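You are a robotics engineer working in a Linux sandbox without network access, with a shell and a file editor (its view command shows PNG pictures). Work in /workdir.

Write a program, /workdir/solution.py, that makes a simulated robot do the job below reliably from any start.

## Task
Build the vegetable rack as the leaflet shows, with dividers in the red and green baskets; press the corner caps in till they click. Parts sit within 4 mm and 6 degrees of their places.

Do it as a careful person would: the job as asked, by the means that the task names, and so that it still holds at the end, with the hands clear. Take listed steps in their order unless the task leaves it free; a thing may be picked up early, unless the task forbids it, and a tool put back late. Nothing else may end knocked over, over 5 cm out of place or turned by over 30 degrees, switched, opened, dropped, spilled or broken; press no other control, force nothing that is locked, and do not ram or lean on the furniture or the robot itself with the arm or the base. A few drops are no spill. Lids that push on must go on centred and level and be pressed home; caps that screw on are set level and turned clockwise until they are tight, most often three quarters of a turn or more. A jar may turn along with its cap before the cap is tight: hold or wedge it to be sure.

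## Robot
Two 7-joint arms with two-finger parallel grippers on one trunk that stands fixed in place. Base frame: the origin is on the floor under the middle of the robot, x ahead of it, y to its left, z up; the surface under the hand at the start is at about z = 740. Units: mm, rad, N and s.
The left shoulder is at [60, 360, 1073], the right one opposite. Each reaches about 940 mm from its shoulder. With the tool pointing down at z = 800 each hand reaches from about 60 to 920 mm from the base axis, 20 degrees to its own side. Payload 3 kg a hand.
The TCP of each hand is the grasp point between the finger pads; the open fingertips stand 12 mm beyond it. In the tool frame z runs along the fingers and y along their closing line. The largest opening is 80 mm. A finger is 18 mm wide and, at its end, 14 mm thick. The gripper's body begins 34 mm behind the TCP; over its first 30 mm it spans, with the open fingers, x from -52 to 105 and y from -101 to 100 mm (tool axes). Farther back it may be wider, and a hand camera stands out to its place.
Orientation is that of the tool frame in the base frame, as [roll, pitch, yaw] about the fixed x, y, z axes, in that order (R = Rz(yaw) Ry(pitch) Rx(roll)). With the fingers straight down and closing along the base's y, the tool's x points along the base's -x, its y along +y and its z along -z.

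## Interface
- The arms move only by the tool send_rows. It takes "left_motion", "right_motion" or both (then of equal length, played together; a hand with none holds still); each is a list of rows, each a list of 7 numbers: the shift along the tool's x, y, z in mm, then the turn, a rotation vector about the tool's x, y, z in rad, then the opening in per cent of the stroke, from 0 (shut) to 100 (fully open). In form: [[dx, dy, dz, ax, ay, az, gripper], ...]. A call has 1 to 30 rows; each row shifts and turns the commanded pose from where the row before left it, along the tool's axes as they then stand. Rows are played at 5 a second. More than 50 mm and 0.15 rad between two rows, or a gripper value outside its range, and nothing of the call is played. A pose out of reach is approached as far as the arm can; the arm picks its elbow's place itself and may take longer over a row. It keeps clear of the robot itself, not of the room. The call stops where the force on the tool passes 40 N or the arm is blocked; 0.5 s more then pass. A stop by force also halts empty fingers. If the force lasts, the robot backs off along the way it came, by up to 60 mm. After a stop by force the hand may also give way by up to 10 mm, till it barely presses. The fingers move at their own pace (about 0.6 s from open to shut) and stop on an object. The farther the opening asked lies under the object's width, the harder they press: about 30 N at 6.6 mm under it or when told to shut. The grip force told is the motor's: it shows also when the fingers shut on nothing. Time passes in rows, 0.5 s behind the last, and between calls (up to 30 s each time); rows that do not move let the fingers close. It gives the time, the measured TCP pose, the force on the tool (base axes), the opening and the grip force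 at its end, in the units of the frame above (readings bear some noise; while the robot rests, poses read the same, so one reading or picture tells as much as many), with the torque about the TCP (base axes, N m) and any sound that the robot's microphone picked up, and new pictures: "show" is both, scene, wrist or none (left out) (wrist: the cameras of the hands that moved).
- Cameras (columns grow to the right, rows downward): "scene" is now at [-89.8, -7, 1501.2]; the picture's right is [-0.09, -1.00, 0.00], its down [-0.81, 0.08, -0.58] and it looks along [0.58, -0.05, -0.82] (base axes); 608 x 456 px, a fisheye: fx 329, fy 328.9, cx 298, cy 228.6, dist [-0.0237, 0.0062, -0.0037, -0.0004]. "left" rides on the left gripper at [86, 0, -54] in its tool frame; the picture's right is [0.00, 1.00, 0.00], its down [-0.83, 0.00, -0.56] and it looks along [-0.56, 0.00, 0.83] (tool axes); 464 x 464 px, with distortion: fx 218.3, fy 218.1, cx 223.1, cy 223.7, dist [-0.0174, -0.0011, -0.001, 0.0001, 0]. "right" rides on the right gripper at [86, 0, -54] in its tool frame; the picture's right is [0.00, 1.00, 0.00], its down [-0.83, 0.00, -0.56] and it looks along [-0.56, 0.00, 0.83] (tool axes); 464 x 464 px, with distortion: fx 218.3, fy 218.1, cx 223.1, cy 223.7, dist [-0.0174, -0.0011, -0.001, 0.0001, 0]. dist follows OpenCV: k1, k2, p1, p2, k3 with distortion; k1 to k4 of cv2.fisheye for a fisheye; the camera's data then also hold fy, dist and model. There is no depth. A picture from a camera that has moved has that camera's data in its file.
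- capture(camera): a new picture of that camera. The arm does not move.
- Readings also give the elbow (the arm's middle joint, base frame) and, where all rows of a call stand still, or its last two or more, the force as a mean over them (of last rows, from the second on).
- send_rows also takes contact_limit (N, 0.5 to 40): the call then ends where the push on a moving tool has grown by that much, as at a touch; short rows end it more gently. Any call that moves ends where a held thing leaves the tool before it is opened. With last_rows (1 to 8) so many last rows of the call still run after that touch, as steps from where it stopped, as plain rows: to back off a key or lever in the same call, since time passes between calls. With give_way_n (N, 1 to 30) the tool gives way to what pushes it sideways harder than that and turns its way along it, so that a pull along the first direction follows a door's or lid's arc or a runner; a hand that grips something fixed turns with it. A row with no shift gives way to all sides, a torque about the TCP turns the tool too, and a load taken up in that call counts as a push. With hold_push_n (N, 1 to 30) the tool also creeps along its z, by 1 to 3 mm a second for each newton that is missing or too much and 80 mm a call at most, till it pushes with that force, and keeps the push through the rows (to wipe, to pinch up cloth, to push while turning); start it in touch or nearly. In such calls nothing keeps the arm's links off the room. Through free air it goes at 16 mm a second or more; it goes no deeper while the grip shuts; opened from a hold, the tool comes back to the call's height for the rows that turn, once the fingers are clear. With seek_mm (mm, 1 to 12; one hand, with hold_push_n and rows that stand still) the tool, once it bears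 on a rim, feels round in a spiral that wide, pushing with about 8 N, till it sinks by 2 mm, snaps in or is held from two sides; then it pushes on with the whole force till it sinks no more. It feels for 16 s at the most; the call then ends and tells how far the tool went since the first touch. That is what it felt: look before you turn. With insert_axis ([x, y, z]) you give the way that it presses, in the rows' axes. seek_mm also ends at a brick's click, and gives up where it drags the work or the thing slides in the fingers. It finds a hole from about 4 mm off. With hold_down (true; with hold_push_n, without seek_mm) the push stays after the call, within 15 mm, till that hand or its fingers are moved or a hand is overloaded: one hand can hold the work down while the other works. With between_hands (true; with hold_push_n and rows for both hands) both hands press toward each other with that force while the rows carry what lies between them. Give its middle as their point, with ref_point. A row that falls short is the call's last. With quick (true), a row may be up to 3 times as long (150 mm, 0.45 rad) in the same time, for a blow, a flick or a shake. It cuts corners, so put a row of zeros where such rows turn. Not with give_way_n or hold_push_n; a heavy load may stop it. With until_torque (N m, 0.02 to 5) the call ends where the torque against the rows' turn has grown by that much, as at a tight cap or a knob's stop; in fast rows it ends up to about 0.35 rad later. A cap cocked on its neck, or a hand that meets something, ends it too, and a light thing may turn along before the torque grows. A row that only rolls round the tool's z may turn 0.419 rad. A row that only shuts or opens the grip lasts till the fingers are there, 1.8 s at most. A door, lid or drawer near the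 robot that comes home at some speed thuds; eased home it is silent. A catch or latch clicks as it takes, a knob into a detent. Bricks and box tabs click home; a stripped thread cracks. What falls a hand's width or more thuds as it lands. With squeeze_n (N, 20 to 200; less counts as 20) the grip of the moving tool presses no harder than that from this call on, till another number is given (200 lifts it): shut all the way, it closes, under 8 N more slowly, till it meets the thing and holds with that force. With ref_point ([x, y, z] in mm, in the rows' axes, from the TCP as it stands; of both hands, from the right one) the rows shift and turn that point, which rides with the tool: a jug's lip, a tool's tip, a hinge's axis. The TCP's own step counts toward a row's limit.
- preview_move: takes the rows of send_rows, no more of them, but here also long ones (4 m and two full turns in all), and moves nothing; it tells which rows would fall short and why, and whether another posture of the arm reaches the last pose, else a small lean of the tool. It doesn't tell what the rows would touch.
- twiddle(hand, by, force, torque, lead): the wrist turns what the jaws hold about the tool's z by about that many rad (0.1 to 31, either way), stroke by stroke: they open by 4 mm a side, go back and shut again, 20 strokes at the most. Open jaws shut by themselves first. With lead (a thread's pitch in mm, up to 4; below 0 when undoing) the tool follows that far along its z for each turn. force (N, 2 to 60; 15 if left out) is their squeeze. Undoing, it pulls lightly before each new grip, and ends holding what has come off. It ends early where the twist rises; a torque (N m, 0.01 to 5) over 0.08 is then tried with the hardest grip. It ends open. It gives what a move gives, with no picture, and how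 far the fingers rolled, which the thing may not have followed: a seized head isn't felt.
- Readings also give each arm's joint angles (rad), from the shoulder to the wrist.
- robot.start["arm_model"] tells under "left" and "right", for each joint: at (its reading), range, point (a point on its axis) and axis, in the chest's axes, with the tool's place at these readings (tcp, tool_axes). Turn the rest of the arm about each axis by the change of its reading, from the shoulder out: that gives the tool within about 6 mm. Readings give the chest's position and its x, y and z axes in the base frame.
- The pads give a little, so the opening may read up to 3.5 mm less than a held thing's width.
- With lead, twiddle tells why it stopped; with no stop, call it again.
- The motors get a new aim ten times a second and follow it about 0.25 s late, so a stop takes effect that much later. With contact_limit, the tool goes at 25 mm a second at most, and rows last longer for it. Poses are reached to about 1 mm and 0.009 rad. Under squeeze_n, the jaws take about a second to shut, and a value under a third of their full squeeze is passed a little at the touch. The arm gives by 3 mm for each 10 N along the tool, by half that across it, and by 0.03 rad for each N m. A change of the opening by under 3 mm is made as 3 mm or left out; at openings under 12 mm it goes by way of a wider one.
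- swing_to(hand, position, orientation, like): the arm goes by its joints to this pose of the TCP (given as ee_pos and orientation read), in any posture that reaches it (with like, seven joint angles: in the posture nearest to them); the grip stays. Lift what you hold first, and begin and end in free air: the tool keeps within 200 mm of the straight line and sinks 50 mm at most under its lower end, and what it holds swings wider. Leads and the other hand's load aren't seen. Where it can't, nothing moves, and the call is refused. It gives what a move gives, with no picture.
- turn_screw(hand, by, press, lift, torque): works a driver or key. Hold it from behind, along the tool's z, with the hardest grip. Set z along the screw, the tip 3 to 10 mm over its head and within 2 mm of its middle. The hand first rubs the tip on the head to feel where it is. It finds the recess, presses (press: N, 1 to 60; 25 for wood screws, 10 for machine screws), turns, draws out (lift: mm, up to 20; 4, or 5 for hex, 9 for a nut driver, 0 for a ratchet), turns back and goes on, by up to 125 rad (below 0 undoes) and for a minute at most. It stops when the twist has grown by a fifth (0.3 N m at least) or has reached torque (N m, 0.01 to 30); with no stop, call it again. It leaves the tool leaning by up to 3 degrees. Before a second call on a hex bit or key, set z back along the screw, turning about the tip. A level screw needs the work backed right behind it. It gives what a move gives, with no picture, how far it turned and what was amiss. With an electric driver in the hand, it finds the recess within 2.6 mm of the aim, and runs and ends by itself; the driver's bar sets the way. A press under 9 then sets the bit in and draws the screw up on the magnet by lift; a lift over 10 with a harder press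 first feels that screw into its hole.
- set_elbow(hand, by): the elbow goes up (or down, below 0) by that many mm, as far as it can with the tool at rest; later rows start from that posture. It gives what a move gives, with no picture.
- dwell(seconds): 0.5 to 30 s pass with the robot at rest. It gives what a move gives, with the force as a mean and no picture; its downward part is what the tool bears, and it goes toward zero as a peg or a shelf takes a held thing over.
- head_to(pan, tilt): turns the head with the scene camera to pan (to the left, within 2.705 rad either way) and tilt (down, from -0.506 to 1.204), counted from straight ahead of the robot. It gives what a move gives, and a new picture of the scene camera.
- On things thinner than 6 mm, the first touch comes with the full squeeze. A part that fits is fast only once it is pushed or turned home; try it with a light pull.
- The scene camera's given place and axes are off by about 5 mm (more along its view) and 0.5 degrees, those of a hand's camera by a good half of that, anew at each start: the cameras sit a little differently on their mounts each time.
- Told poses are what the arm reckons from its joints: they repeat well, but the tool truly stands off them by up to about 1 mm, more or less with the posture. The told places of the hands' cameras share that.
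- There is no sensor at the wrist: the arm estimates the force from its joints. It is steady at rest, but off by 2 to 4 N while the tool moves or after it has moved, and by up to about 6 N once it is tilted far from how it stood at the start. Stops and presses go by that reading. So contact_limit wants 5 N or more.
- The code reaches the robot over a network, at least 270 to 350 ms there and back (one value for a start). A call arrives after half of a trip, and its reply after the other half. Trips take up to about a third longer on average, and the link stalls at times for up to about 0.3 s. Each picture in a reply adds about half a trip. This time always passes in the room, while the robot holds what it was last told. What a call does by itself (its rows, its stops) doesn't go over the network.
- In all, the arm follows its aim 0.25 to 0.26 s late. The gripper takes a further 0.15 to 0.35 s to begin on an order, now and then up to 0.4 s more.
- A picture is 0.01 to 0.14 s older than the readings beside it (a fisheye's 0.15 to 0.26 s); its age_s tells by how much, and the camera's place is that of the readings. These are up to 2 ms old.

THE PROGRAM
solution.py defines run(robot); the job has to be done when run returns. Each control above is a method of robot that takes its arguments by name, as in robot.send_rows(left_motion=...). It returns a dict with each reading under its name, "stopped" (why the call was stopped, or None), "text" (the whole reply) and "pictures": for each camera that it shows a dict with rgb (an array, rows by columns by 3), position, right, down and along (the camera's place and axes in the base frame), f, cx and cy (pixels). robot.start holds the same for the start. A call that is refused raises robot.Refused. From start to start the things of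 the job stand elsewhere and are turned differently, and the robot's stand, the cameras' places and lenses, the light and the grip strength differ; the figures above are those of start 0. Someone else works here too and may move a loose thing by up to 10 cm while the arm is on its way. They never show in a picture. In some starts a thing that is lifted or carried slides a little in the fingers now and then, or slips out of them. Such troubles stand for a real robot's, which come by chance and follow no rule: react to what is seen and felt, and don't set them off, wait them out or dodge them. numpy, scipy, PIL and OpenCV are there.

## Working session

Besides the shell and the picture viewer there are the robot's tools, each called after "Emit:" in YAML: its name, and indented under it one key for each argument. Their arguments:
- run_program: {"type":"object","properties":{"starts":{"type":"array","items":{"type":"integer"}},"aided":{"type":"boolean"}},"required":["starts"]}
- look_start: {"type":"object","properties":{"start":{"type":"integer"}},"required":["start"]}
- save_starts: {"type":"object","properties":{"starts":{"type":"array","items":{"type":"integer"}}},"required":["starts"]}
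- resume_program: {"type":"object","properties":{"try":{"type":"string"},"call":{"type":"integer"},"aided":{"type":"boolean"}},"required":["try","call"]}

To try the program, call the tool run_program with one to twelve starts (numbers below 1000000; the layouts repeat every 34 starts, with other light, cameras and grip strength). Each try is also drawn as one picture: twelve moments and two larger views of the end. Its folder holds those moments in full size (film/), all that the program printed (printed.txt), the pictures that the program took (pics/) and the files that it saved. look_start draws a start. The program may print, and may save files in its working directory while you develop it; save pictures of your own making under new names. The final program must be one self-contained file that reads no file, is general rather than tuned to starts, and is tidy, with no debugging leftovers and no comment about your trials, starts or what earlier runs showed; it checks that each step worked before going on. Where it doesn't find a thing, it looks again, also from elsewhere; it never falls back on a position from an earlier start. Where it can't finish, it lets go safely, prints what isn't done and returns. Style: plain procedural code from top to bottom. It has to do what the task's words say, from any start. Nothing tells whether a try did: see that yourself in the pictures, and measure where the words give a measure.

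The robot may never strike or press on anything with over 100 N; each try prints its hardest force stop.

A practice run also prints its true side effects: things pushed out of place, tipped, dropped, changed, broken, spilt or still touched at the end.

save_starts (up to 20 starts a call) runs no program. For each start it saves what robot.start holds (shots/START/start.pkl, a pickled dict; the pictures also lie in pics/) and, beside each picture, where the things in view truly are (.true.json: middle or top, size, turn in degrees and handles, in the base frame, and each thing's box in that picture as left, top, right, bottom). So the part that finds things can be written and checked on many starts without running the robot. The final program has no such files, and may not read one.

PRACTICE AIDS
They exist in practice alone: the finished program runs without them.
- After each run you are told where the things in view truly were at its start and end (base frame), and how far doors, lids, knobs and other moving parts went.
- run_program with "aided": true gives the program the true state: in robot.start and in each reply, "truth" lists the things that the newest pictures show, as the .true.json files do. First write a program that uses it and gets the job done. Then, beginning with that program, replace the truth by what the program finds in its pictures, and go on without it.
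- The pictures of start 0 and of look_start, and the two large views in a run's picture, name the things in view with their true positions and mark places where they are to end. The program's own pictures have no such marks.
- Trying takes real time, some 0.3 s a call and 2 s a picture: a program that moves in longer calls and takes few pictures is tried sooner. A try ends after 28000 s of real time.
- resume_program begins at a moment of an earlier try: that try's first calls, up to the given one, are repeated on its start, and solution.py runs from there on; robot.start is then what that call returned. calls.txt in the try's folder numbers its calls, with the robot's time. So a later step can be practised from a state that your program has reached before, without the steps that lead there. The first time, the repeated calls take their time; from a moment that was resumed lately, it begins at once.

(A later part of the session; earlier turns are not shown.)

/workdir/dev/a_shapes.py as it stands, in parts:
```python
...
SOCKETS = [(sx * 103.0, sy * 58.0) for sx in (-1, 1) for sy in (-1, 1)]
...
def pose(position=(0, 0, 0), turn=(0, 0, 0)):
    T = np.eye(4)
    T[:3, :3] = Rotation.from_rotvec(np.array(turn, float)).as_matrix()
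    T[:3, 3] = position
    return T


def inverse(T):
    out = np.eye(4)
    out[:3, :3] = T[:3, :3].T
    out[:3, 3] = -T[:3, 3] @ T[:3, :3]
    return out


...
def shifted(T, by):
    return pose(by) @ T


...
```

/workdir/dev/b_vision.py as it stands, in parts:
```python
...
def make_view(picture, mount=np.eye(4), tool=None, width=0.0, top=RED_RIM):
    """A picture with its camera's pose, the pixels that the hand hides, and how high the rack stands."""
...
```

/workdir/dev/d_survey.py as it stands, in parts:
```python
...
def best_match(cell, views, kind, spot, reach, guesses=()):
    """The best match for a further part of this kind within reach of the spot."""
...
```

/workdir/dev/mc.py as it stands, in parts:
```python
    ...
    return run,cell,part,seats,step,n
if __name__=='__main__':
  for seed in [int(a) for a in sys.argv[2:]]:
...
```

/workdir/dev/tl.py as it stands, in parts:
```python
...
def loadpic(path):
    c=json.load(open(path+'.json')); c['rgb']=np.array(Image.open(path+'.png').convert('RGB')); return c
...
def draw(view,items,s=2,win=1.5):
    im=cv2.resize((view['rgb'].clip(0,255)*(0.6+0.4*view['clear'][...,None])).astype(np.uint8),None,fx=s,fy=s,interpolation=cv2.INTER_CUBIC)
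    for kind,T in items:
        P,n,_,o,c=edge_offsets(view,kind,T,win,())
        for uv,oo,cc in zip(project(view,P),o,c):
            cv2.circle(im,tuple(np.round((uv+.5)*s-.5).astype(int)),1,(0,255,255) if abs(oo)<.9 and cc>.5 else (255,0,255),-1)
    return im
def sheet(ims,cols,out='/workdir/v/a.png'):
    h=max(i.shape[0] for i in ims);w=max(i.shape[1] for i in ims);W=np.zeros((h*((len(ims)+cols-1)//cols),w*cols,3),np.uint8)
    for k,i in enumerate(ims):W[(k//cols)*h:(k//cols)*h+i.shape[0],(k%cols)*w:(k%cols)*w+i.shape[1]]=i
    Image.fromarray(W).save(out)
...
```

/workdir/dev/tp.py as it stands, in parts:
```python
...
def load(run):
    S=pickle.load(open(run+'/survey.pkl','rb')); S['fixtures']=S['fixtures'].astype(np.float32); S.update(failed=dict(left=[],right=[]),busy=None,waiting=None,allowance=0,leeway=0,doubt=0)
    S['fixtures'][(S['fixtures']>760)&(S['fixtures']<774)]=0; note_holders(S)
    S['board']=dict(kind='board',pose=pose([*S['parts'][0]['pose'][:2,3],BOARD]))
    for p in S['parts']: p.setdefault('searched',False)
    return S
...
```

Emit:
run_program:
  starts: [415]
  aided: true

```text
start 415: the program ran to its end; ended at 771 s after 305 calls; force stops 0; side effects: none; picture: runs/049_start415/film.png
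truly, at the start (base frame, mm): yellow rack basket middle [679.0, 283.0, 777.0], turned -116.0 degrees; green rack basket middle [727.0, -350.0, 777.0], turned 96.0 degrees; rack post middle [535.0, 120.0, 800.0], turned -90.0 degrees; rack post middle [535.0, 185.0, 800.0], turned -90.0 degrees; rack post middle [465.0, 120.0, 800.0], turned -90.0 degrees; rack post middle [465.0, 185.0, 800.0], turned -90.0 degrees; rack post middle [535.0, -180.0, 800.0], turned -90.0 degrees; rack post middle [535.0, -245.0, 800.0], turned -90.0 degrees; rack post middle [465.0, -180.0, 800.0], turned -90.0 degrees; rack post middle [465.0, -245.0, 800.0], turned -90.0 degrees; basket divider middle [500.0, 45.0, 780.0], turned -90.0 degrees; basket divider middle [500.0, -5.0, 780.0], turned -90.0 degrees; basket divider middle [500.0, -55.0, 780.0], turned -90.0 degrees; basket divider middle [500.0, -105.0, 780.0], turned -90.0 degrees; corner cap middle [512.0, 355.0, 765.0], turned -176.0 degrees; corner cap middle [435.0, 315.0, 765.0], turned 164.0 degrees
truly, at the end (base frame, mm): yellow rack basket middle [671.0, -30.0, 895.0], turned -90.0 degrees; green rack basket middle [672.0, -30.0, 1005.0], turned 90.0 degrees; rack post middle [613.0, 73.0, 840.0], turned -90.0 degrees; rack post middle [729.0, 73.0, 840.0], turned -104.0 degrees; rack post middle [613.0, 73.0, 950.0], turned -75.0 degrees; rack post middle [729.0, 73.0, 950.0], turned -89.0 degrees; rack post middle [613.0, -133.0, 840.0], turned -90.0 degrees; rack post middle [614.0, -133.0, 950.0], turned -90.0 degrees; basket divider middle [672.0, 7.0, 1012.0], turned -90.0 degrees; basket divider middle [671.0, -66.0, 1012.0], turned -90.0 degrees; corner cap middle [614.0, 73.0, 1032.0], turned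 79.0 degrees; corner cap middle [730.0, 73.0, 1032.0], turned 149.0 degrees; corner cap middle [730.0, -133.0, 1032.0], turned -32.0 degrees; corner cap middle [614.0, -133.0, 1032.0], turned 91.0 degrees
Trying again, as the left arm stopped: stopped in row 9 (left hand): the held thing left the tool; the commanded pose is now the measured one.
The rack is built; 4 clicks were heard.
```

```bash
cd /workdir/runs/048_start415; ls pics | grep png | tr '\n' ' ' | cut -c1-3000; echo; sed -n '225,256p;405,560p' calls.txt | awk '{printf "%s:%s:%s ", $1,$2,substr($4,1,4)}'; cat /workdir/dev/mont.py; cat /workdir/dev/nl.sh
```

```text
000_left.png 000_right.png 000_scene.png 004_scene.png 007_left.png 010_left.png 013_left.png 016_left.png 018_left.png 020_left.png 025_right.png 028_right.png 031_right.png 034_right.png 036_right.png 038_right.png 044_right.png 049_right.png 057_right.png 062_right.png 067_right.png 069_right.png 076_right.png 081_right.png 086_right.png 091_right.png 096_right.png 101_right.png 106_right.png 112_left.png 117_left.png 122_left.png 127_left.png 131_left.png 137_left.png 141_left.png 146_left.png 151_left.png 156_left.png 160_left.png 166_left.png 171_right.png 176_right.png 181_right.png 185_right.png 190_right.png 195_right.png 200_left.png 205_left.png 207_left.png 212_left.png 218_right.png 222_right.png 228_right.png 233_right.png 237_right.png 243_right.png 248_right.png 252_right.png 258_right.png 263_right.png 267_right.png 273_right.png 277_right.png 282_right.png 288_right.png 293_left.png 298_left.png 304_left.png 308_left.png 312_right.png 314_right.png 317_right.png 320_left.png 322_left.png 324_left.png 326_left.png 328_left.png 330_left.png 333_left.png 335_left.png 337_left.png 339_left.png 341_left.png 343_left.png 346_left.png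 348_left.png 350_left.png 352_left.png 354_left.png 356_left.png 359_right.png 361_right.png 364_right.png 366_right.png 368_right.png 370_right.png 372_right.png 374_right.png 376_right.png 379_right.png 381_right.png 383_right.png 385_right.png 387_right.png 389_right.png 392_right.png 394_right.png 396_right.png 400_left.png 402_left.png 404_left.png 406_left.png 408_left.png 411_left.png 413_left.png 415_left.png 417_left.png 419_left.png 421_left.png 423_left.png 426_right.png 429_right.png 431_right.png 434_left.png 436_left.png 438_left.png 440_left.png 442_left.png 444_left.png 448_right.png 450_right.png 452_right.png 454_right.png 456_right.png 458_right.png 460_right.png 462_right.png 464_right.png 467_right.png 469_right.png 471_right.png 475_left.png 477_left.png 479_left.png 481_left.png 483_left.png 485_left.png 488_left.png 490_left.png 492_left.png 494_left.png 496_left.png 498_left.png 502_right.png 504_right.png 506_right.png 509_left.png 512_left.png 514_left.png 516_left.png 518_left.png 520_left.png 523_right.png 525_right.png 527_right.png 529_right.png 531_right.png 533_right.png 536_right.png 538_right.png 540_right.png 542_right.png 544_right.png 546_right.png 550_left.png 553_left.png 555_left.png 557_left.png 559_left.png 561_left.png 563_left.png 565_left.png 567_left.png 569_left.png 571_left.png 573_left.png 576_right.png 578_right.png 580_right.png 584_left.png 586_left.png 588_left.png 590_left.png 592_left.png 594_left.png 597_right.png 599_right.png 601_right.png 603_right.png 605_right.png 607_right.png 609_right.png 611_right.png 614_right.png 

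225:586.4:send 226:586.7:capt 227:589.4:send 228:590.6:send 229:595.7:send 230:596.1:capt 231:598.2:send 232:600.9:send 233:602.5:send 234:604.3:send 235:605.6:send 236:605.9:capt 237:608.4:prev 238:608.8:prev 239:613.2:send 240:613.5:capt 241:616.1:send 242:617.5:send 243:622.2:send 244:622.5:capt 245:624.7:send 246:627.4:send 247:628.8:send 248:630.4:send 249:631.7:send 250:632.1:capt 251:639.3:send 252:639.6:prev 253:639.9:prev 254:643.8:send 255:644.1:capt 256:646.7:send 405:1096.2:send 406:1096.5:capt 407:1099.4:send 408:1099.7:capt 409:1102.3:send 410:1102.6:capt 411:1112.6:send 412:1112.9:capt 413:1115.7:send 414:1116.0:capt 415:1118.8:send 416:1119.1:capt 417:1154.5:send 418:1154.8:capt 419:1157.4:send 420:1157.7:capt 421:1160.4:send 422:1160.7:capt 423:1172.0:send 424:1177.1:swin 425:1183.0:send 426:1183.3:capt 427:1186.7:send 428:1187.0:capt 429:1189.7:send 430:1190.0:capt 431:1199.8:send 432:1200.1:capt 433:1203.3:send 434:1203.6:capt 435:1206.0:send 436:1206.3:capt 437:1215.3:send 438:1215.7:capt 439:1218.4:send 440:1218.7:capt 441:1221.3:send 442:1221.6:capt 443:1228.6:send 444:1228.9:capt 445:1231.7:send 446:1232.0:capt 447:1234.4:send 448:1234.7:capt 449:1245.7:send 450:1248.3:swin 451:1255.0:send 452:1255.3:capt 453:1257.9:send 454:1258.3:capt 455:1260.9:send 456:1261.2:capt 457:1274.7:send 458:1278.3:send 459:1278.7:capt 460:1281.6:send 461:1281.9:capt 462:1284.7:send 463:1285.0:capt 464:1293.4:send 465:1293.7:capt 466:1296.7:send 467:1297.1:capt 468:1300.1:send 469:1300.4:capt 470:1308.4:send 471:1314.5:send 472:1314.8:capt 473:1317.7:send 474:1317.9:capt 475:1320.2:send 476:1320.5:capt 477:1333.5:send 478:1333.8:capt 479:1336.6:send 480:1336.9:capt 481:1339.6:send 482:1339.9:capt 483:1349.5:send 484:1349.8:capt 485:1352.6:send 486:1352.9:capt 487:1355.7:send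 488:1356.1:capt 489:1391.4:send 490:1391.8:capt 491:1394.4:send 492:1394.7:capt 493:1397.3:send 494:1397.7:capt 495:1408.9:send 496:1414.1:swin 497:1419.2:send 498:1419.5:capt 499:1422.3:send 500:1422.6:capt 501:1425.3:send 502:1425.5:capt 503:1436.7:send 504:1437.0:capt 505:1439.5:send 506:1439.8:capt 507:1442.2:send 508:1442.5:capt 509:1452.0:send 510:1452.4:capt 511:1455.0:send 512:1455.3:capt 513:1457.9:send 514:1458.2:capt 515:1465.3:send 516:1465.7:capt 517:1468.5:send 518:1468.8:capt 519:1471.3:send 520:1471.6:capt 521:1482.5:send 522:1489.2:send 523:1489.5:capt 524:1492.2:send 525:1492.5:capt 526:1495.1:send 527:1495.4:capt 528:1509.4:send 529:1513.0:send 530:1513.5:capt 531:1516.3:send 532:1516.6:capt 533:1519.5:send 534:1519.8:capt 535:1528.2:send 536:1528.5:capt 537:1531.6:send 538:1531.9:capt 539:1534.8:send 540:1535.1:capt 541:1543.3:send 542:1549.5:send 543:1549.8:capt 544:1552.6:send 545:1552.9:capt 546:1555.2:send 547:1555.5:capt 548:1568.3:send 549:1568.7:capt 550:1571.2:send 551:1571.6:capt 552:1574.3:send 553:1574.7:capt 554:1585.1:send 555:1585.4:capt 556:1588.2:send 557:1588.5:capt 558:1591.5:send 559:1591.8:capt 560:1625.4:send import sys
from PIL import Image
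# mont.py out cols scale files...
out=sys.argv[1];cols=int(sys.argv[2]);sc=float(sys.argv[3]);fs=sys.argv[4:]
ims=[Image.open(f).convert('RGB') for f in fs]
ims=[i.resize((int(i.width*sc),int(i.height*sc)),Image.LANCZOS) for i in ims]
w=max(i.width for i in ims);h=max(i.height for i in ims)
W=Image.new('RGB',(w*cols,h*((len(ims)+cols-1)//cols)))
for k,i in enumerate(ims):W.paste(i,((k%cols)*w,(k//cols)*h))
W.save(out)
#!/bin/bash
# non-call lines of a log: nl.sh run [tail]
grep -n -v "^[0-9]* \(l\|r\|capture\|swing_to\|head_to\) " /workdir/runs/$1/log.txt | grep -v ":FIND\|:CAL" | tail -${2:-20} | sed 's/np.float64//g; s/array//g; s/np.True_/T/g; s/np.False_/F/g; s/  */ /g; s/[()]//g' | cut -c1-${3:-250}
```

```bash
cd /workdir/runs/048_start415/pics; python3 /workdir/dev/mont.py /tmp/m.png 4 0.8 273_right.png 277_right.png 282_right.png 288_right.png 293_left.png 298_left.png 304_left.png 308_left.png 312_right.png 314_right.png 317_right.png 320_left.png 322_left.png 324_left.png 326_left.png 328_left.png; python3 - <<E
import json
for n in "273_right 277_right 282_right 288_right 293_left 298_left 304_left 308_left 312_right 314_right 317_right 320_left 322_left 324_left 326_left 328_left 330_left".split():
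    j=json.load(open(n+'.json')); print(n,[round(v) for v in j['position']])
E
```

```text
273_right [536, -89, 1136]
277_right [345, -388, 867]
282_right [668, -195, 1155]
288_right [668, -196, 1138]
293_left [436, 398, 867]
298_left [652, 145, 1155]
304_left [655, 149, 1138]
308_left [359, 357, 865]
312_right [554, 34, 1223]
314_right [555, -91, 1224]
317_right [659, -160, 1223]
320_left [377, 434, 976]
322_left [315, 328, 982]
324_left [350, 214, 976]
326_left [436, 436, 908]
328_left [366, 332, 908]
330_left [416, 216, 907]
```

View /tmp/m.png

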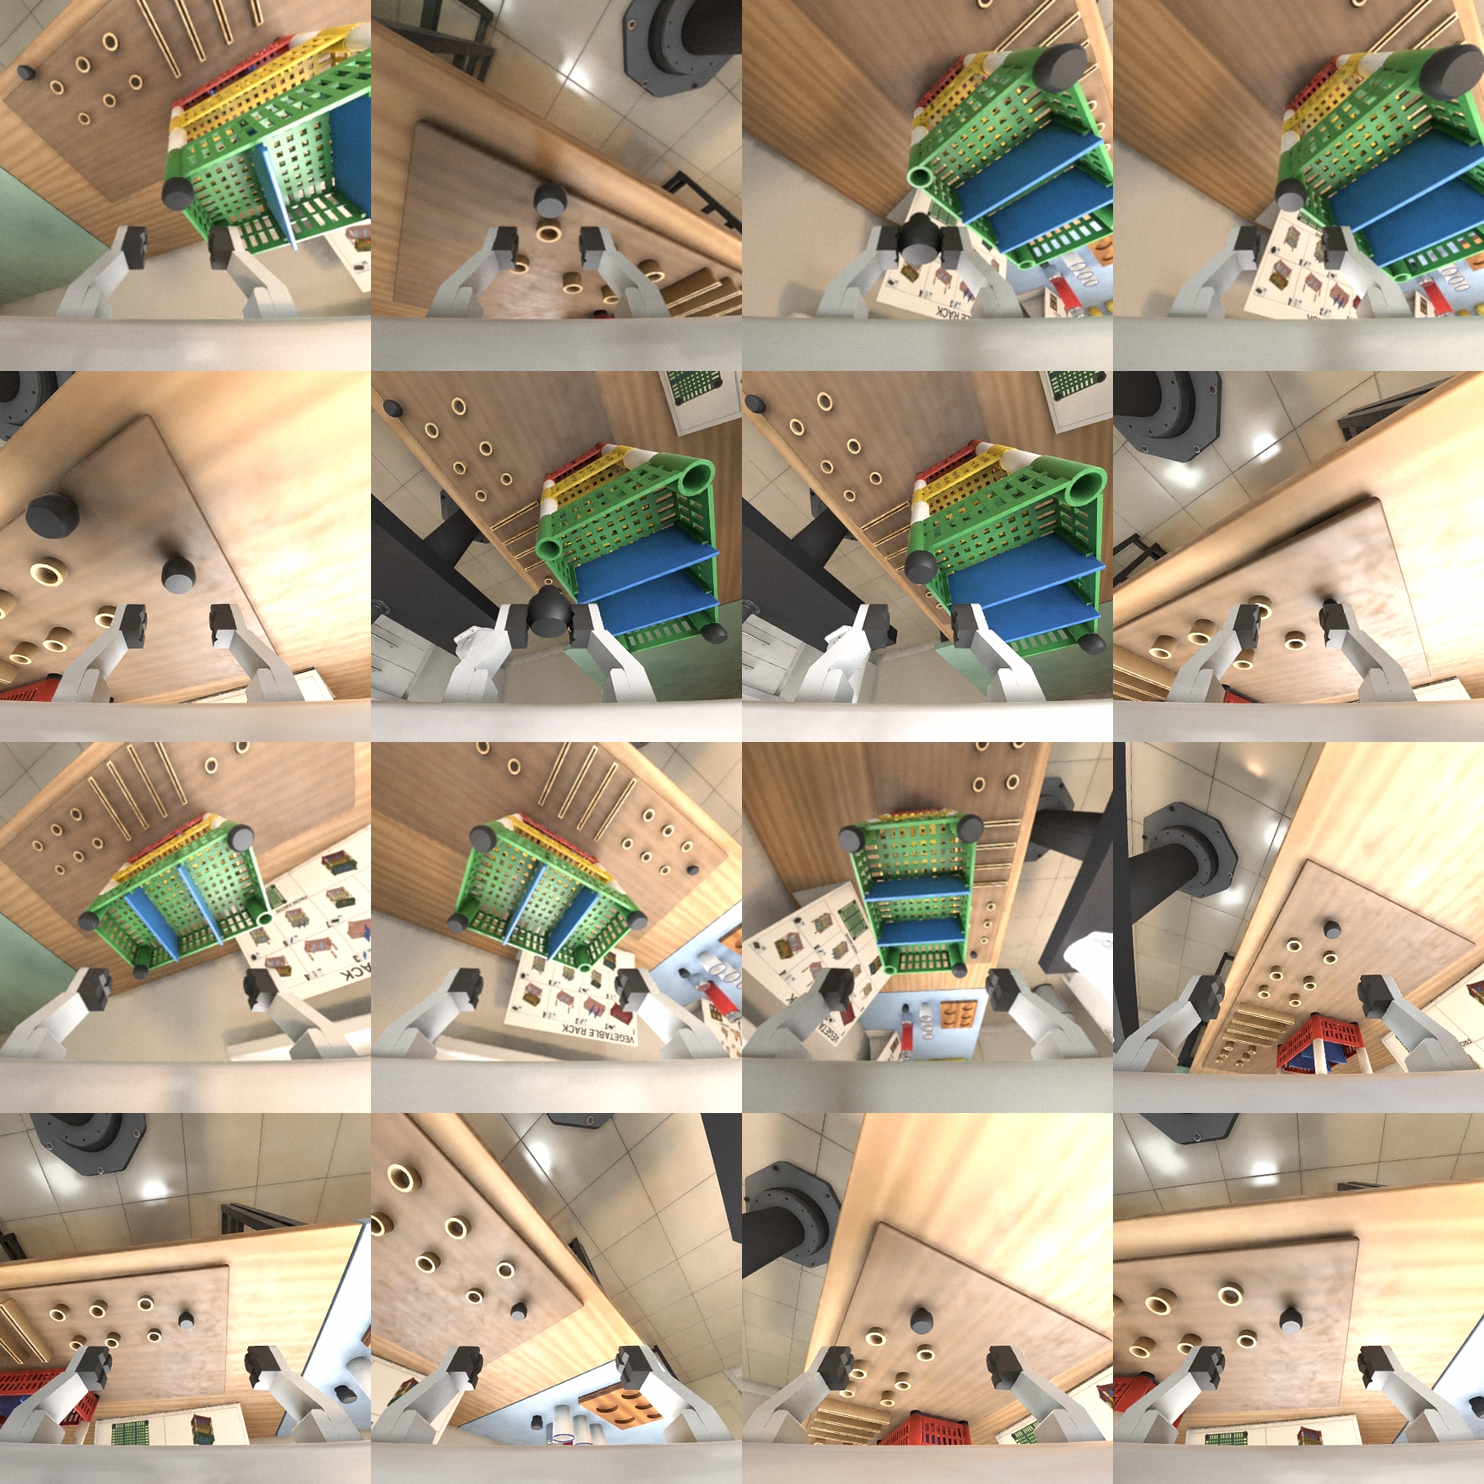

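```bash
cd /workdir/dev; cat tp.py; echo ------; cat tl.py; echo -----; cat t77.py | head -50; echo ----; cat b_vision.py
```

```text
from tl import *
for f in ('c_arms.py','d_survey.py','e_plan.py','f_job.py'): exec(open('/workdir/dev/'+f).read())
log=lambda *a: None
def load(run):
    S=pickle.load(open(run+'/survey.pkl','rb')); S['fixtures']=S['fixtures'].astype(np.float32); S.update(failed=dict(left=[],right=[]),busy=None,waiting=None,allowance=0,leeway=0,doubt=0)
    S['fixtures'][(S['fixtures']>760)&(S['fixtures']<774)]=0; note_holders(S)
    S['board']=dict(kind='board',pose=pose([*S['parts'][0]['pose'][:2,3],BOARD]))
    for p in S['parts']: p.setdefault('searched',False)
    return S
def why(cell,hand,kind,T,headroom,n=6,how=None):
    how=how or HANDLING[kind]; maps=clearances(relief(cell))
    poses=np.array([T@t@g for t in how['turns'] for g,_ in how['grips']])
    _,b,_,roll,*lean=about_shoulder(hand,poses).T; tilt=np.hypot(*lean)
    st=np.maximum(*[abs(stretch(hand,shifted(poses,r*Z))-468) for r in(0,headroom)])
    ok=(tilt<1.6)&(abs(roll+.8)<2.7)&(abs(poses[:,2,1])<how['slant'])
    f=carried(poses,finger_cloud(how['opening']))
    V=np.column_stack([st-244,underside(kind,T)+1-f[...,2].min(1),rise_needed(maps[0][0][0],f),rise_needed(maps[1][0][0],carried(poses,HAND_CLOUD)),rise_needed(maps[2][0][0],forearm_points(hand,poses))])
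    order=np.argsort(np.maximum(V,0).sum(1)+1000*~ok+tilt)
    for i in order[:n]: print(hand,ok[i],'turn',i//len(how['grips']),'grip',i%len(how['grips']),'roll %.2f'%roll[i],'lean',np.array(lean)[:,i],'strain/floor/fing/hand/arm',V[i].round(1))
def showmap(cell):
    h=relief(cell); im=cv2.applyColorMap(np.clip((h-740)/300*255,0,255).astype(np.uint8),cv2.COLORMAP_JET)[::-1,::-1,::-1]
    return np.ascontiguousarray(im)
def events(run,tag,kind):
    """(log line, record) of each tagged look"""
    R={r['n']:r for r in records(run)}; n=None; out=[]
    for l in open(run+'/log.txt'):
        w=l.split()
        if w and w[0].isdigit() and w[1]=='capture': n=int(w[0])
        if w[:2]==[tag,kind]: out.append((l.strip(),R[n]))
    return out
------
import os; os.environ["OMP_NUM_THREADS"]=os.environ["OPENBLAS_NUM_THREADS"]="1"
import json,glob,pickle,os,time
from PIL import Image
for f in ('a_shapes.py','b_vision.py'): exec(open('/workdir/dev/'+f).read())
np.set_printoptions(precision=2,suppress=True,linewidth=170)
def loadpic(path):
    c=json.load(open(path+'.json')); c['rgb']=np.array(Image.open(path+'.png').convert('RGB')); return c
def toolpose(r,h):
    T=np.eye(4);T[:3,:3]=Rotation.from_euler('xyz',r[h+'_orientation']).as_matrix();T[:3,3]=r[h+'_ee_pos'];return T
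def records(run):
    rec=pickle.load(open(run+'/rec.pkl','rb')); files=sorted(f[:-5] for f in glob.glob(run+'/pics/*.json'))[3:]
    assert len(files)==len(rec),(len(files),len(rec))
    for r,f in zip(rec,files): r['file']=f; r['cam']=f.split('_')[-1]
    return rec
def recview(r,mount=np.eye(4)):
    h=r['cam']; p=loadpic(r['file'])
    return make_view(p) if h=='scene' else make_view(p,mount,toolpose(r,h),r[h+'_gripper_width'])
def truth(i):
    T={}
    for c in ['scene','left','right']:
        for t in json.load(open(f'/workdir/shots/{i%34}/pics/000_{c}.true.json'))['things']: T[(t['name'],tuple(t['centre']))]=t
    T=list(T.values()); d=np.mean([t['centre'] for t in T if 'divider' in t['name']],0)
    T.append(dict(name='red rack basket',centre=[d[0]+170,d[1],785],yaw=-90,tilt=0)); return T
def kindof(t):
    n=t['name']; return 'divider' if 'divider' in n else 'post' if 'post' in n else 'cap' if 'cap' in n else n.split()[0]
def truepose(t):
    k=kindof(t); c=np.array(t['centre'],float); y=np.radians(t['yaw'])
    if k in BASKETS: return pose(c+[0,0,25],[0,0,y])
    if k=='divider': return pose(c,[0,0,y+np.pi/2])
    if k=='cap': return pose(c-[0,0,1.5])
    return pose(c)
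def draw(view,items,s=2,win=1.5):
    im=cv2.resize((view['rgb'].clip(0,255)*(0.6+0.4*view['clear'][...,None])).astype(np.uint8),None,fx=s,fy=s,interpolation=cv2.INTER_CUBIC)
    for kind,T in items:
        P,n,_,o,c=edge_offsets(view,kind,T,win,())
        for uv,oo,cc in zip(project(view,P),o,c):
            cv2.circle(im,tuple(np.round((uv+.5)*s-.5).astype(int)),1,(0,255,255) if abs(oo)<.9 and cc>.5 else (255,0,255),-1)
    return im
def sheet(ims,cols,out='/workdir/v/a.png'):
    h=max(i.shape[0] for i in ims);w=max(i.shape[1] for i in ims);W=np.zeros((h*((len(ims)+cols-1)//cols),w*cols,3),np.uint8)
    for k,i in enumerate(ims):W[(k//cols)*h:(k//cols)*h+i.shape[0],(k%cols)*w:(k%cols)*w+i.shape[1]]=i
    Image.fromarray(W).save(out)
def alltruth(R,n=11):
    T={}
    for r in R[:n]:
        for t in r['truth'] or []: T[(t['name'],tuple(t['centre']))]=t
    return list(T.values())
-----
from tp import *
import tp,sys
tp.log=lambda *a: print(re.sub(r'np\.\w+|array|[()]| +',' ',' '.join(map(str,a)))[:200]); tp.check=lambda *a:''
for run in sys.argv[1:]:
    cell=load(run); R={r['n']:r for r in records(run)}; L=open(run+'/log.txt').read().split('\n'); cell['doubt']=.15
    cell['parts']=[p for p in cell['parts'] if not p['searched']]
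    for line,l in enumerate(L):
        if l.startswith('PLAN'): break
        if l.startswith('NOTE search'):
            spot=np.array(l.split('[')[1].split(']')[0].split(),float)
            if spot[0]<600 or spot[1]<-100: continue
            ns=[int(l.split()[0]) for l in L[:line] if ' capture ' in l][-3:]
            views=[recview(R[n],cell['mounts'][R[n]['cam']]) for n in ns]
            best_match(cell,views,'cap',spot,*((165,) if spot[2]==752 else (50,[pose([769.4,120.8,751.7])])))
----
# ---------------------------------------------------------------- pictures

# For each kind: the step that counts as a clear outline, and weights on log red, green, blue and 1.
# The least of these sums sets the kind off from its surroundings.
CONTRAST = dict(red=(0.3, [(1, -1, 0, 0)]), yellow=(0.2, [(-1.4, 2, -0.6, 0)]), green=(0.25, [(-1, 1, 0, 0)]),
                divider=(0.4, [(-1, 0, 1, 0)]), wood=(0.3, [(1, 0, -1, 0)]),
                post=(0.22, [(-0.5, 0, 1, 0), (1, -0.5, 0, 0.1), (1, 0, -0.5, 0.2)]),
                cap=(0.26, [(-1, 0, 0.7, 0), (0.7, -1, 0, 0.15), (0.7, 0, -1, 0.3)]))


def make_view(picture, mount=np.eye(4), tool=None, width=0.0, top=RED_RIM):
    """A picture with its camera's pose, the pixels that the hand hides, and how high the rack stands."""
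    camera = np.eye(4)
    axes = np.column_stack([picture["right"], picture["down"], picture["along"]])
    camera[:3, :3] = Rotation.from_matrix(axes).as_matrix()
    camera[:3, 3] = picture["position"]
    rgb = picture["rgb"].astype(np.float32)
    if tool is not None:
        hand_grey = np.median(rgb[-35:-8, 100:-100], axis=(0, 1)) + 10
        rgb *= np.clip(hand_grey.mean() / hand_grey, 0.87, 1.15)
    view = dict(rgb=rgb, log=np.log(rgb + 10), glare=picture["rgb"][..., :2].min(-1) > 243,
                camera=camera @ mount, tool=tool, top=top, layers={},
                f=np.array([picture["f"], picture["fy"]]), centre=np.array([picture["cx"], picture["cy"]]),
                dist=np.array(picture["dist"], float), fisheye=picture["model"] == "fisheye")
    clear = np.zeros(rgb.shape[:2], np.uint8)
    clear[3:-3, 3:-3] = 1
    if tool is not None:
        for solid in finger_boxes(width):
            corners = project(view, apply(tool, grid(*solid.T)))
            cv2.fillConvexPoly(clear, cv2.convexHull(np.round(corners).astype(np.int32)), 0)
        clear[int(project(view, apply(tool, [17, 0, -34]))[1]):] = 0
    view["clear"] = cv2.erode(clear, np.ones((5, 5), np.uint8)).astype(np.float32)
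    return view


def project(view, points):
    x, y, z = np.moveaxis(apply(inverse(view["camera"]), points), -1, 0)
    k = view["dist"]
    if view["fisheye"]:
        r = np.hypot(x, y) + 1e-9
        angle = np.arctan2(r, z)
        scale = angle * np.polyval([k[3], k[2], k[1], k[0], 1], angle ** 2) / r
        u, v = x * scale, y * scale
    else:
        z = np.maximum(z, 0.4 * np.hypot(x, y) + 1e-6)
        x, y = x / z, y / z
        r2 = x * x + y * y
        scale = np.polyval([k[4], k[1], k[0], 1], r2)
        u = x * scale + 2 * k[2] * x * y + k[3] * (r2 + 2 * x * x)
        v = y * scale + 2 * k[3] * x * y + k[2] * (r2 + 2 * y * y)
    return np.stack([u, v], axis=-1) * view["f"] + view["centre"]


def sample(image, pixels):
    """The image's values at these pixels, zero outside it."""
    flat = pixels.reshape(-1, 2).astype(np.float32)
    padded = np.resize(flat, (len(flat) // 1000 + 1, 1000, 2))
    values = cv2.remap(image, padded, None, cv2.INTER_LINEAR)
    return values.reshape(-1, *image.shape[2:])[:len(flat)].reshape(pixels.shape[:-1] + image.shape[2:])


def layers(view, kind):
    """For one kind: its contrast channel, the pixels that have its colour, and those that may be its body."""
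    if kind not in view["layers"]:
        smooth = cv2.GaussianBlur(view["rgb"], (0, 0), 0.7)
        hue, sat, value = np.moveaxis(cv2.cvtColor(smooth / 255, cv2.COLOR_RGB2HSV), -1, 0)
        wood = (hue > 16) & (hue < 42) & (sat > 0.2) & (value > 0.15)
        wood_hue, wood_value = (np.median(hue[wood]), np.median(value[wood])) if wood.sum() > 500 else (30, 0.5)
        red, green, blue = np.moveaxis(np.log(smooth + 10), -1, 0)
        grey = (abs(green - (red + blue) / 2) < 0.13) & (abs(red - blue) < 0.28)
        mask = dict(red=((hue < 13) | (hue > 340)) & (sat > 0.3),
                    yellow=(hue > wood_hue + 7) & (hue < 75) & (sat > 0.3) | view["glare"],
                    green=(hue > 85) & (hue < 160) & (sat > 0.27),
                    divider=(hue > 195) & (hue < 255) & (sat > 0.2),
                    post=grey & (value > 0.6 * wood_value), wood=wood,
                    cap=grey & (value < 1.1 * wood_value) | (value < 0.45 * wood_value) & (sat < 0.6))[kind]
        step, weights = CONTRAST[kind]
        channel = cv2.transform(view["log"], np.float32(weights) / step).reshape(*mask.shape, -1).min(-1)
        body = mask = mask.astype(np.float32)
        if kind in BASKETS:
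            body = cv2.morphologyEx(mask, cv2.MORPH_CLOSE, np.ones((7, 7)))
        elif kind in ("post", "cap"):
            far, near = (view["f"][0] / max(view["camera"][2, 3] - level, 90) for level in (RED_RIM, view["top"]))
            blurred = cv2.GaussianBlur(channel, (0, 0), 1.6 * far)
            body = mask * (cv2.morphologyEx(blurred, cv2.MORPH_TOPHAT, np.ones((int(40 * near),) * 2)) > 0.55)
        view["layers"] = {kind: (channel, mask, body)}
    return view["layers"][kind]


# ---------------------------------------------------------------- matching shapes to pictures

def contours(view, kind, poses, chosen):
    """Of the chosen edge samples, those that show at each pose: pose number, sample, point, normal."""
    shape = SHAPES[kind]
    points, first, second = shape["points"][chosen], shape["first"][chosen], shape["second"][chosen]
    eyes = np.einsum("kji,kj->ki", poses[:, :3, :3], view["camera"][:3, 3] - poses[:, :3, 3])
    a = (points * first).sum(1) - eyes @ first.T
    b = (points * second).sum(1) - eyes @ second.T
    k, i = np.nonzero(a * b < 0)
    normals = unit(first[i] * abs(b[k, i])[:, None] + second[i] * abs(a[k, i])[:, None])
    turns, origins = poses[k, :3, :3], poses[k, :3, 3]
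    points, normals = np.einsum("kij,kj->ki", turns, points[i]) + origins, np.einsum("kij,kj->ki", turns, normals)
    bare = (kind not in HOLDERS) | (origins[:, 2] < HOLDER_TOP) | (points[:, 2] > HOLDER_TOP)
    return k[bare], chosen[i[bare]], points[bare], normals[bare]


def hidden(view, points, kind, T, grow, behind=0.0):
    """Which points a part at T hides from the camera; with behind, also those that it stands behind."""
    local = inverse(T)
    start = apply(local, points)[:, None]
    way = apply(local, view["camera"][:3, 3]) - start + 1e-9
    boxes = SHAPES[kind]["boxes"]
    a, b = (boxes[:, 0] - grow - start) / way, (boxes[:, 1] + grow - start) / way
    enter, leave = np.minimum(a, b).max(-1), np.maximum(a, b).min(-1)
    return ((enter < leave) & (leave > -behind) & (enter < 1)).any(1)


def unhidden(view, points, others):
    """Which points lie in the picture and are hidden neither by the hand nor by the other parts."""
    shown = sample(view["clear"], project(view, points)) > 0.99
    if len(others) and shown.any():
        eye = view["camera"][:3, 3]
        middles = np.array([other["pose"][:3, 3] for other in others]) - eye
        radii = np.array([SHAPES[other["kind"]]["radius"] for other in others]) + 3
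        close = (middles ** 2).sum(1)[:, None] - (middles @ unit(points - eye).T) ** 2 < radii[:, None] ** 2
        for n in np.flatnonzero((close & shown).any(1)):
            test = close[n] & shown
            shown[test] = ~hidden(view, points[test], others[n]["kind"], others[n]["pose"], 3.0)
    return shown


def colour_step(view, kind, inner, outer):
    """How much each pair of pixels looks like the inside and the outside of this kind of part."""
    channel, mask, _ = layers(view, kind)
    step = np.clip(sample(channel, inner) - sample(channel, outer), -0.5, 1)
    return np.minimum(step, step * sample(mask, inner))


def any_step(view, kind, inner, outer):
    return np.tanh(np.linalg.norm(sample(view["log"], inner) - sample(view["log"], outer), axis=-1) / 0.3)


def shape_scores(views, kind, poses, evidence, slack, others=(), stride=1):
    """For each pose, the share of its edges that the views bear out to within slack (mm)."""
    chosen = np.flatnonzero(SHAPES[kind]["outline"] | (evidence is any_step))[::stride]
    total, seen, drawn = np.zeros((3, len(poses)))
    for view, first in itertools.product(views, range(0, len(poses), 400)):
        k, _, points, normals = contours(view, kind, poses[first:first + 400], chosen)
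        inner, outer = project(view, points - slack * normals), project(view, points + slack * normals)
        shown = unhidden(view, points, others) & (sample(view["clear"], outer) > 0.5)
        total += np.bincount(k + first, shown * evidence(view, kind, inner, outer), len(poses))
        seen += np.bincount(k + first, shown, len(poses))
        drawn += np.bincount(k + first, None, len(poses))
    return total / np.maximum(seen, drawn / len(views) * min(0.45 * len(views) - 0.15, 1.2) + 1)


def edge_offsets(view, kind, T, window, others):
    """The shape's visible edge samples, how many pixels off the picture's edges lie, and their clarity."""
    shape = SHAPES[kind]
    _, i, points, normals = contours(view, kind, T[None], np.arange(len(shape["points"])))
    shown = unhidden(view, points, others) & ~hidden(view, points + 0.3 * normals, kind, T, 0.0)
    shown &= ~(shape["outline"][i] & hidden(view, points + normals, kind, T, 0.0, 1.0))
    i, points, normals = i[shown], points[shown], normals[shown]
    gain = np.minimum(view["f"][0] / np.linalg.norm(points - view["camera"][:3, 3], axis=1), 1.5)
    steps = span(window + 0.75, 0.25)
    pixels = project(view, points[:, None] + normals[:, None] * (steps / gain[:, None])[..., None])
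    colour, channel = sample(view["rgb"], pixels), sample(layers(view, kind)[0], pixels)
    strength = np.linalg.norm(colour[:, 6:] - colour[:, :-6], axis=2) / (colour.mean((1, 2))[:, None] + 40)
    reversed_outline = shape["outline"][i, None] & (channel[:, 6:] - channel[:, :-6] > 0.1)
    strength[reversed_outline] *= 0.3
    steps = steps[3:-3]
    peak = np.zeros_like(strength)
    peak[:, 1:-1] = strength[:, 1:-1] * (strength[:, 1:-1] >= np.maximum(strength[:, 2:], strength[:, :-2]))
    best = (peak * np.exp(-0.5 * (steps / window) ** 2)).argmax(1)
    near = np.maximum(strength - 0.7 * peak[np.arange(len(best)), best][:, None], 0) \
        * (abs(steps - steps[best][:, None]) <= 1)
    offsets = (near * steps).sum(1) / (near.sum(1) + 1e-9)
    clarity = np.clip(peak[np.arange(len(best)), best] / 0.08 - 0.6, 0, 1)
    return points, normals * gain[:, None], gain * shape["outline"][i], offsets, clarity


def varied(T, moves, axes):
    """T shifted along and turned about the given axes by each of the moves."""
    poses = np.tile(T, (len(moves), 1, 1))
    poses[:, :3, :3] = Rotation.from_rotvec(moves[:, 3:] @ axes.T).as_matrix() @ T[:3, :3]
    poses[:, :3, 3] += moves[:, :3] @ axes.T
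    return poses


def refine(views, kind, T, freedom, others, axes):
    """Fit the pose to the pictures' edges. Returns it and the share of edge samples that agree.

    A seventh unknown lets the whole outline swell a little, as blur and glare make it do.
    """
    stiffness, gone = np.append(freedom, 0.3) ** -2.0, np.zeros(7)
    for window in (3, 2.5, 2, 1.5, 1.5):
        points, normals, swell, offsets, clarity = (
            np.concatenate(column) for column in zip(*[edge_offsets(v, kind, T, window, others) for v in views]))
        rows = np.column_stack([normals @ axes, np.cross(points - T[:3, 3], normals) @ axes, swell])
        step = np.zeros(7)
        for scale in (window, window / 2, window / 3):
            weights = clarity / (1 + ((offsets - rows @ step) / scale) ** 2) ** 2 / (0.5 + window / 2) ** 2
            step = np.linalg.solve((rows.T * weights) @ rows + np.diag(stiffness),
                                   (rows.T * weights) @ offsets - gone * stiffness)
        T = varied(T, step[None, :6], axes)[0]
        gone[:6] += step[:6]
    return T, (clarity * np.exp(-((offsets - rows @ step) / 1.2) ** 2)).sum() / max(len(offsets), 40)


def fit(views, kind, guess, freedom, others=(), axes=np.eye(3)):
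    """The best pose near the guess, and its quality. Freedom: how far off it may be along and about the axes."""
    freedom = np.array(freedom, float)
    lever = np.repeat([1, SHAPES[kind]["radius"]], 3)
    cloud = apply(guess, SHAPES[kind]["cloud"][::5])
    views = sorted(views, key=lambda view: -unhidden(view, cloud, others).sum())[:4]

    def merit(result):
        move = np.array([result[0][:3, 3] - guess[:3, 3], turn_of(result[0] @ inverse(guess))]) @ axes
        return result[1] - 0.03 * np.log1p(np.sum((4 * move.ravel() / freedom) ** 2))

    best = refine(views, kind, guess, freedom / 4, others, axes)
    for evidence, step, slack in ((colour_step, 2.5, 2.0), (any_step, 1.5, 1.0)):
        moves = grid(*[span(reach, step) if reach > 2.5 else [0] for reach in freedom * lever])
        poses = varied(best[0], moves / lever, axes)
        stride = 3 if len(poses) > 3000 or kind in BASKETS else 1
        scores = shape_scores(views, kind, poses, evidence, slack, others, stride)
        for _ in range(min(4, len(poses))):
            top = scores.argmax()
            best = max(best, refine(views, kind, poses[top], freedom / 4, others, axes), key=merit)
            scores[abs(moves - moves[top]).max(1) < 3] = -1
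    return best


def calibrate(views, fits):
    """From one basket's apparent pose in several views: the camera's true mount, and the basket's pose."""
    corners = grid((-100, 100), (-60, 60), (-BASKET_HEIGHT, 0))
    level = pose([*fits[0][:2, 3], RED_RIM], heading(fits[0]) * Z)
    doubt = np.array([3, 3, 3, 0.006, 0.006, 0.006, 10, 10, 0.1, 0.0003, 0.0003, 0.1])

    def misfit(change):
        mount, basket = pose(*change[:6].reshape(2, 3)), level @ pose(*change[6:].reshape(2, 3))
        errors = [project(dict(view, camera=view["camera"] @ mount), apply(basket, corners))
                  - project(view, apply(T, corners)) for view, T in zip(views, fits)]
        return np.append(errors, change / doubt)

    change = least_squares(misfit, np.zeros(12), x_scale=doubt).x
    return pose(*change[:6].reshape(2, 3)), level @ pose(*change[6:].reshape(2, 3))


# ---------------------------------------------------------------- finding parts

def turned_round(T, period, step):
    return [pose(turn=yaw * Z) @ T for yaw in np.arange(0, period - 1e-6, step)]


SPINS = turned_round(np.eye(4), 2 * np.pi, np.pi / 12)
HALF_TURNS = turned_round(np.eye(4), 2 * np.pi, np.pi)

# The ways in which each kind can rest on a level surface, and points well inside its body.
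RESTS = dict.fromkeys(BASKETS, [turned_round(pose(BASKET_HEIGHT * Z), np.pi, np.pi / 60)])
RESTS["red"] = [turned_round(pose((RED_RIM - BOARD) * Z), np.pi, np.pi / 60)]
RESTS["post"] = [[pose(48 * Z)], turned_round(pose(11 * Z, np.pi / 2 * Y), np.pi, np.pi / 30)]
RESTS["divider"] = [turned_round(pose(28 * Z), np.pi, np.pi / 60),
                    turned_round(pose(2 * Z, np.pi / 2 * X), np.pi, np.pi / 60)]
RESTS["cap"] = [[pose(12 * Z)], turned_round(pose(11 * Z, 1.08 * Y), 2 * np.pi, np.pi / 8),
                turned_round(pose(12.5 * Z, np.pi / 2 * Y), 2 * np.pi, np.pi / 8), [pose(15 * Z, np.pi * Y)]]
PROBES = dict.fromkeys(BASKETS, grid((-90, 90), (-45, 45), [-25]))
PROBES.update(post=grid([0], [0], (-20, 36)), divider=grid((-50, 50), [0], [15]), cap=grid([0], [0], [9]))


def quality_of(match):
    return match[1]


def marked_down(matches, doubt):
    """The matches, with this much taken off the quality of those that don't stand upright."""
    return [(T, quality - doubt * (T[2, 2] < 0.98)) for T, quality in matches]


def on_colour(views, kind, points):
    """Which points have the kind's colour in a good share of the views that take them in, and not just in one."""
    votes, seen = np.zeros((2, len(points)))
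    for view in views:
        pixels = project(view, points)
        shown = sample(view["clear"], pixels) > 0.99
        seen += shown
        votes += shown * (sample(layers(view, kind)[2], pixels) > 0.5)
    return votes >= np.maximum(0.4 * seen, min(len(views), 2))


def detect(views, kind, area, levels, others, count, doubt=0.0):
    """The best matches for this kind resting in the area (x0, x1, y0, y1), as (pose, quality)."""
    step = 5.0 if kind in BASKETS else 3.0
    spots = grid(np.arange(*area[:2], step), np.arange(*area[2:], step), levels)
    poses = [np.empty((0, 4, 4))]
    for rests in RESTS[kind]:
        coloured = spots[on_colour(views, kind, spots + rests[0][:3, 3])]
        for rest in rests:
            kept = coloured
            for probe in apply(rest, PROBES[kind]):
                kept = kept[on_colour(views, kind, kept + probe)]
            poses.append(varied(rest, np.hstack([kept, 0 * kept]), np.eye(3)))
    poses = np.concatenate(poses)
    scores = shape_scores(views, kind, poses, colour_step, 0.7 * step, others, 3)
    found = []
    while len(poses) and scores.max() > 0.2 and len(found) < count + 2:
        near = np.linalg.norm(poses[:, :3, 3] - poses[scores.argmax(), :3, 3], axis=1) < 24
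        ranked = np.flatnonzero(near)[np.argsort(-scores[near])]
        rivals = ranked[np.sort(np.unique(poses[ranked, 2, 2:].round(1), axis=0, return_index=True)[1])]
        choices = [settle(views, kind, poses[n], step, others) for n in rivals if scores[n] > 0.6 * scores.max()]
        if kind in BASKETS:
            T, quality = polish(views, kind, poses[rivals[0]], others)
            choices.append((T, quality - 0.05))
        found.append(max(marked_down(choices, doubt), key=quality_of))
        scores[near] = 0
    return sorted(found, key=quality_of, reverse=True)[:count]


def rated(views, kind, T, agreement, others):
    """The pose with a quality that counts both its edges and its colour."""
    weights = (0.62, 0.3) if kind in BASKETS else (0.5, 0.5)
    return T, np.dot(weights, [agreement, shape_scores(views, kind, T[None], colour_step, 2.0, others)[0]])


def settle(views, kind, guess, reach, others):
    """Fit a part that may have shifted and turned on a level surface."""
    spins = kind in ("post", "cap") and abs(guess[2, 2]) > 0.99
    turn = 1e-3 if spins else min(reach, 6) / SHAPES[kind]["radius"]
    return rated(views, kind, *fit(views, kind, guess, [reach, reach, 1.5, 0.01, 0.01, turn], others), others)


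def polish(views, kind, T, others):
    """Fit all six freedoms from a rough guess, in ever finer steps."""
    lever = np.repeat([1, SHAPES[kind]["radius"] / 1.5], 3)
    chance = np.random.default_rng(0)
    for slack in (5, 4, 4, 3, 3, 2, 2):
        moves = chance.normal(size=(250, 6)) * np.linspace(0, slack, 250)[:, None]
        poses = varied(T, moves / lever, np.eye(3))
        T = poses[shape_scores(views, kind, poses, colour_step, slack, others, 3).argmax()]
    for _ in range(2):
        T, agreement = refine(views, kind, T, 2 / lever, others, np.eye(3))
    return rated(views, kind, T, agreement, others)


def blanked(view, parts):
    """The view with these parts blanked out."""
    clear = view["clear"].copy()
    for part in parts:
        pixels = project(view, apply(part["pose"], SHAPES[part["kind"]]["cloud"]))
        outline = cv2.convexHull(np.round(pixels).astype(np.int32))
        cv2.fillConvexPoly(clear, outline, 0)
        cv2.polylines(clear, [outline], True, 0, 4)
    return dict(view, clear=clear)


def detect_tumbled(views, kind, area, top, others, guesses):
    """The best matches for this kind lying any way up in the area, no higher than top, or near the guesses."""
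    spots = grid(np.arange(*area[:2], 5.0), np.arange(*area[2:], 5.0), np.arange(TABLE, top, 5.0))
    spots = spots[on_colour(views, kind, spots)]
    if len(spots):
        chance, count = np.random.default_rng(0), 300000
        spots, turns = chance.choice(spots, count), Rotation.from_quat(chance.normal(size=(count, 4)))
        kept = np.arange(count)
        for probe in PROBES[kind]:
            kept = kept[on_colour(views, kind, spots[kept] + turns.apply(probe)[kept])]
        poses = varied(np.eye(4), np.hstack([spots, turns.as_rotvec()])[kept], np.eye(3))
        corners = np.vstack([grid(*solid.T) for solid in SHAPES[kind]["boxes"][:3]])
        poses = poses[poses[:, 2, 3] + (poses[:, 2, :3] @ corners.T).min(1) > TABLE - 5][:15000]
        scores = shape_scores(views, kind, poses, colour_step, 5.0, others, 3)
        guesses = [*guesses, *poses[np.argsort(-scores)[:10]]]
    matches = []
    for T, quality in (polish(views, kind, guess, others) for guess in guesses):
        in_sight = max(unhidden(view, apply(T, SHAPES[kind]["cloud"]), others).mean() for view in views)
        matches.append((T, quality - 0.05 - max(0.7 - in_sight, 0)))
    return matches
```

```bash
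cd /workdir/dev; cat > t78.py <<'E'
from tp import *
import tp,sys
tp.log=lambda *a: print(re.sub(r'np\.\w+|array|[()]| +',' ',' '.join(map(str,a)))[:300]); tp.check=lambda *a:''
cell=load('/workdir/runs/049_start415')
for p in cell['parts']:
    if p['kind']=='cap': print('cap',p['pose'][:3,3],p['pose'][2,2])
print([ (h['kind'],h['pose'][:3,3].round()) for h in cell['holders'] if h['kind']=='cap'])
def pv(n,width=80):
    f=glob.glob(f'/workdir/runs/048_start415/pics/{n:03d}_*.json')[0][:-5]; p=loadpic(f); h=f.split('_')[-1]
    cam=np.eye(4); cam[:3,:3]=Rotation.from_matrix(np.column_stack([p['right'],p['down'],p['along']])).as_matrix(); cam[:3,3]=p['position']
    m=np.eye(4); m[:3,:3]=Rotation.from_matrix(np.column_stack([[0,1,0],[-.83,0,-.56],[-.56,0,.83]])).as_matrix(); m[:3,3]=[86,0,-54]
    return make_view(p,cell['mounts'][h],cam@inverse(m),width,1030)
red=cell['parts'][0]; P=[red]
for k,z in (('yellow',110),('green',220)): P.append(dict(kind=k,pose=shifted(red['pose'],z*Z),fitted=True,searched=False))
for z in (30,140):
    for x,y in SOCKETS: P.append(dict(kind='post',pose=red['pose']@pose([x,y,z]),fitted=True,searched=False))
for xy in ((612,73),(730,-132),(614,-133)): P.append(dict(kind='cap',pose=pose([*xy,1030]),fitted=True,searched=False))
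cell['parts']=P
if __name__=='__main__':
    V=[pv(n) for n in (320,322,324)]
    T,q=best_match(cell,V,'cap',np.array([435,315,752.]),165); print(q)
    V2=[pv(n) for n in (326,328,330)]
    T2,q=best_match(cell,V2,'cap',T[:3,3],50,[T]); print(q)
    sheet([draw(v,[('cap',T)],2)[200:700,300:800] for v in V]+[draw(v,[('cap',T2)],2)[200:700,300:800] for v in V2],3)
E
python3 t78.py
```

```text
cap [ 513.17 -368.66  764.05] 0.9999999956198048
cap [ 420.19 -344.31  763.93] 0.9999999828631142
cap [434.08 314.71 763.93] 0.9999999996984081
cap [510.65 354.99 764.03] 0.9999999791535867
[('cap', array([ 464., -320.,  764.])), ('cap', array([535., 261., 764.])), ('cap', array([ 534., -320.,  764.])), ('cap', array([465., 260., 764.]))]
NOTE search cap [435. 315. 752.] [   0.82 ,   [497.55, 320.15, 763.87] ,   1.0 ,   ,    0.68 ,   [497.4 , 320.03, 763.76] ,   1.0 ,   ,    0.67 ,   [497.39, 320.02, 763.77] ,   1.0 ,   ]
0.817732790647319
NOTE search cap [497.55 320.15 763.87] [   0.76 ,   [497.6 , 319.92, 763.86] ,   1.0 ,   ,    0.76 ,   [497.71, 320.02, 763.88] ,   1.0 ,   ,    0.63 ,   [497.55, 319.87, 763.81] ,   1.0 ,   ]
0Traceback (most recent call last):
  File "/workdir/dev/t78.py", line 24, in <module>
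    sheet([draw(v,[('cap',T)],2)[200:700,300:800] for v in V]+[draw(v,[('cap',T2)],2)[200:700,300:800] for v in V2],3)
                                                               ~~~~^^^^^^^^^^^^^^^^^^
  File "/workdir/dev/tl.py", line 35, in draw
    P,n,_,o,c=edge_offsets(view,kind,T,win,())
              ~~~~~~~~~~~~^^^^^^^^^^^^^^^^^^^^
  File "<string>", line 160, in edge_offsets
TypeError: 'NoneType' object is not subscriptable
```

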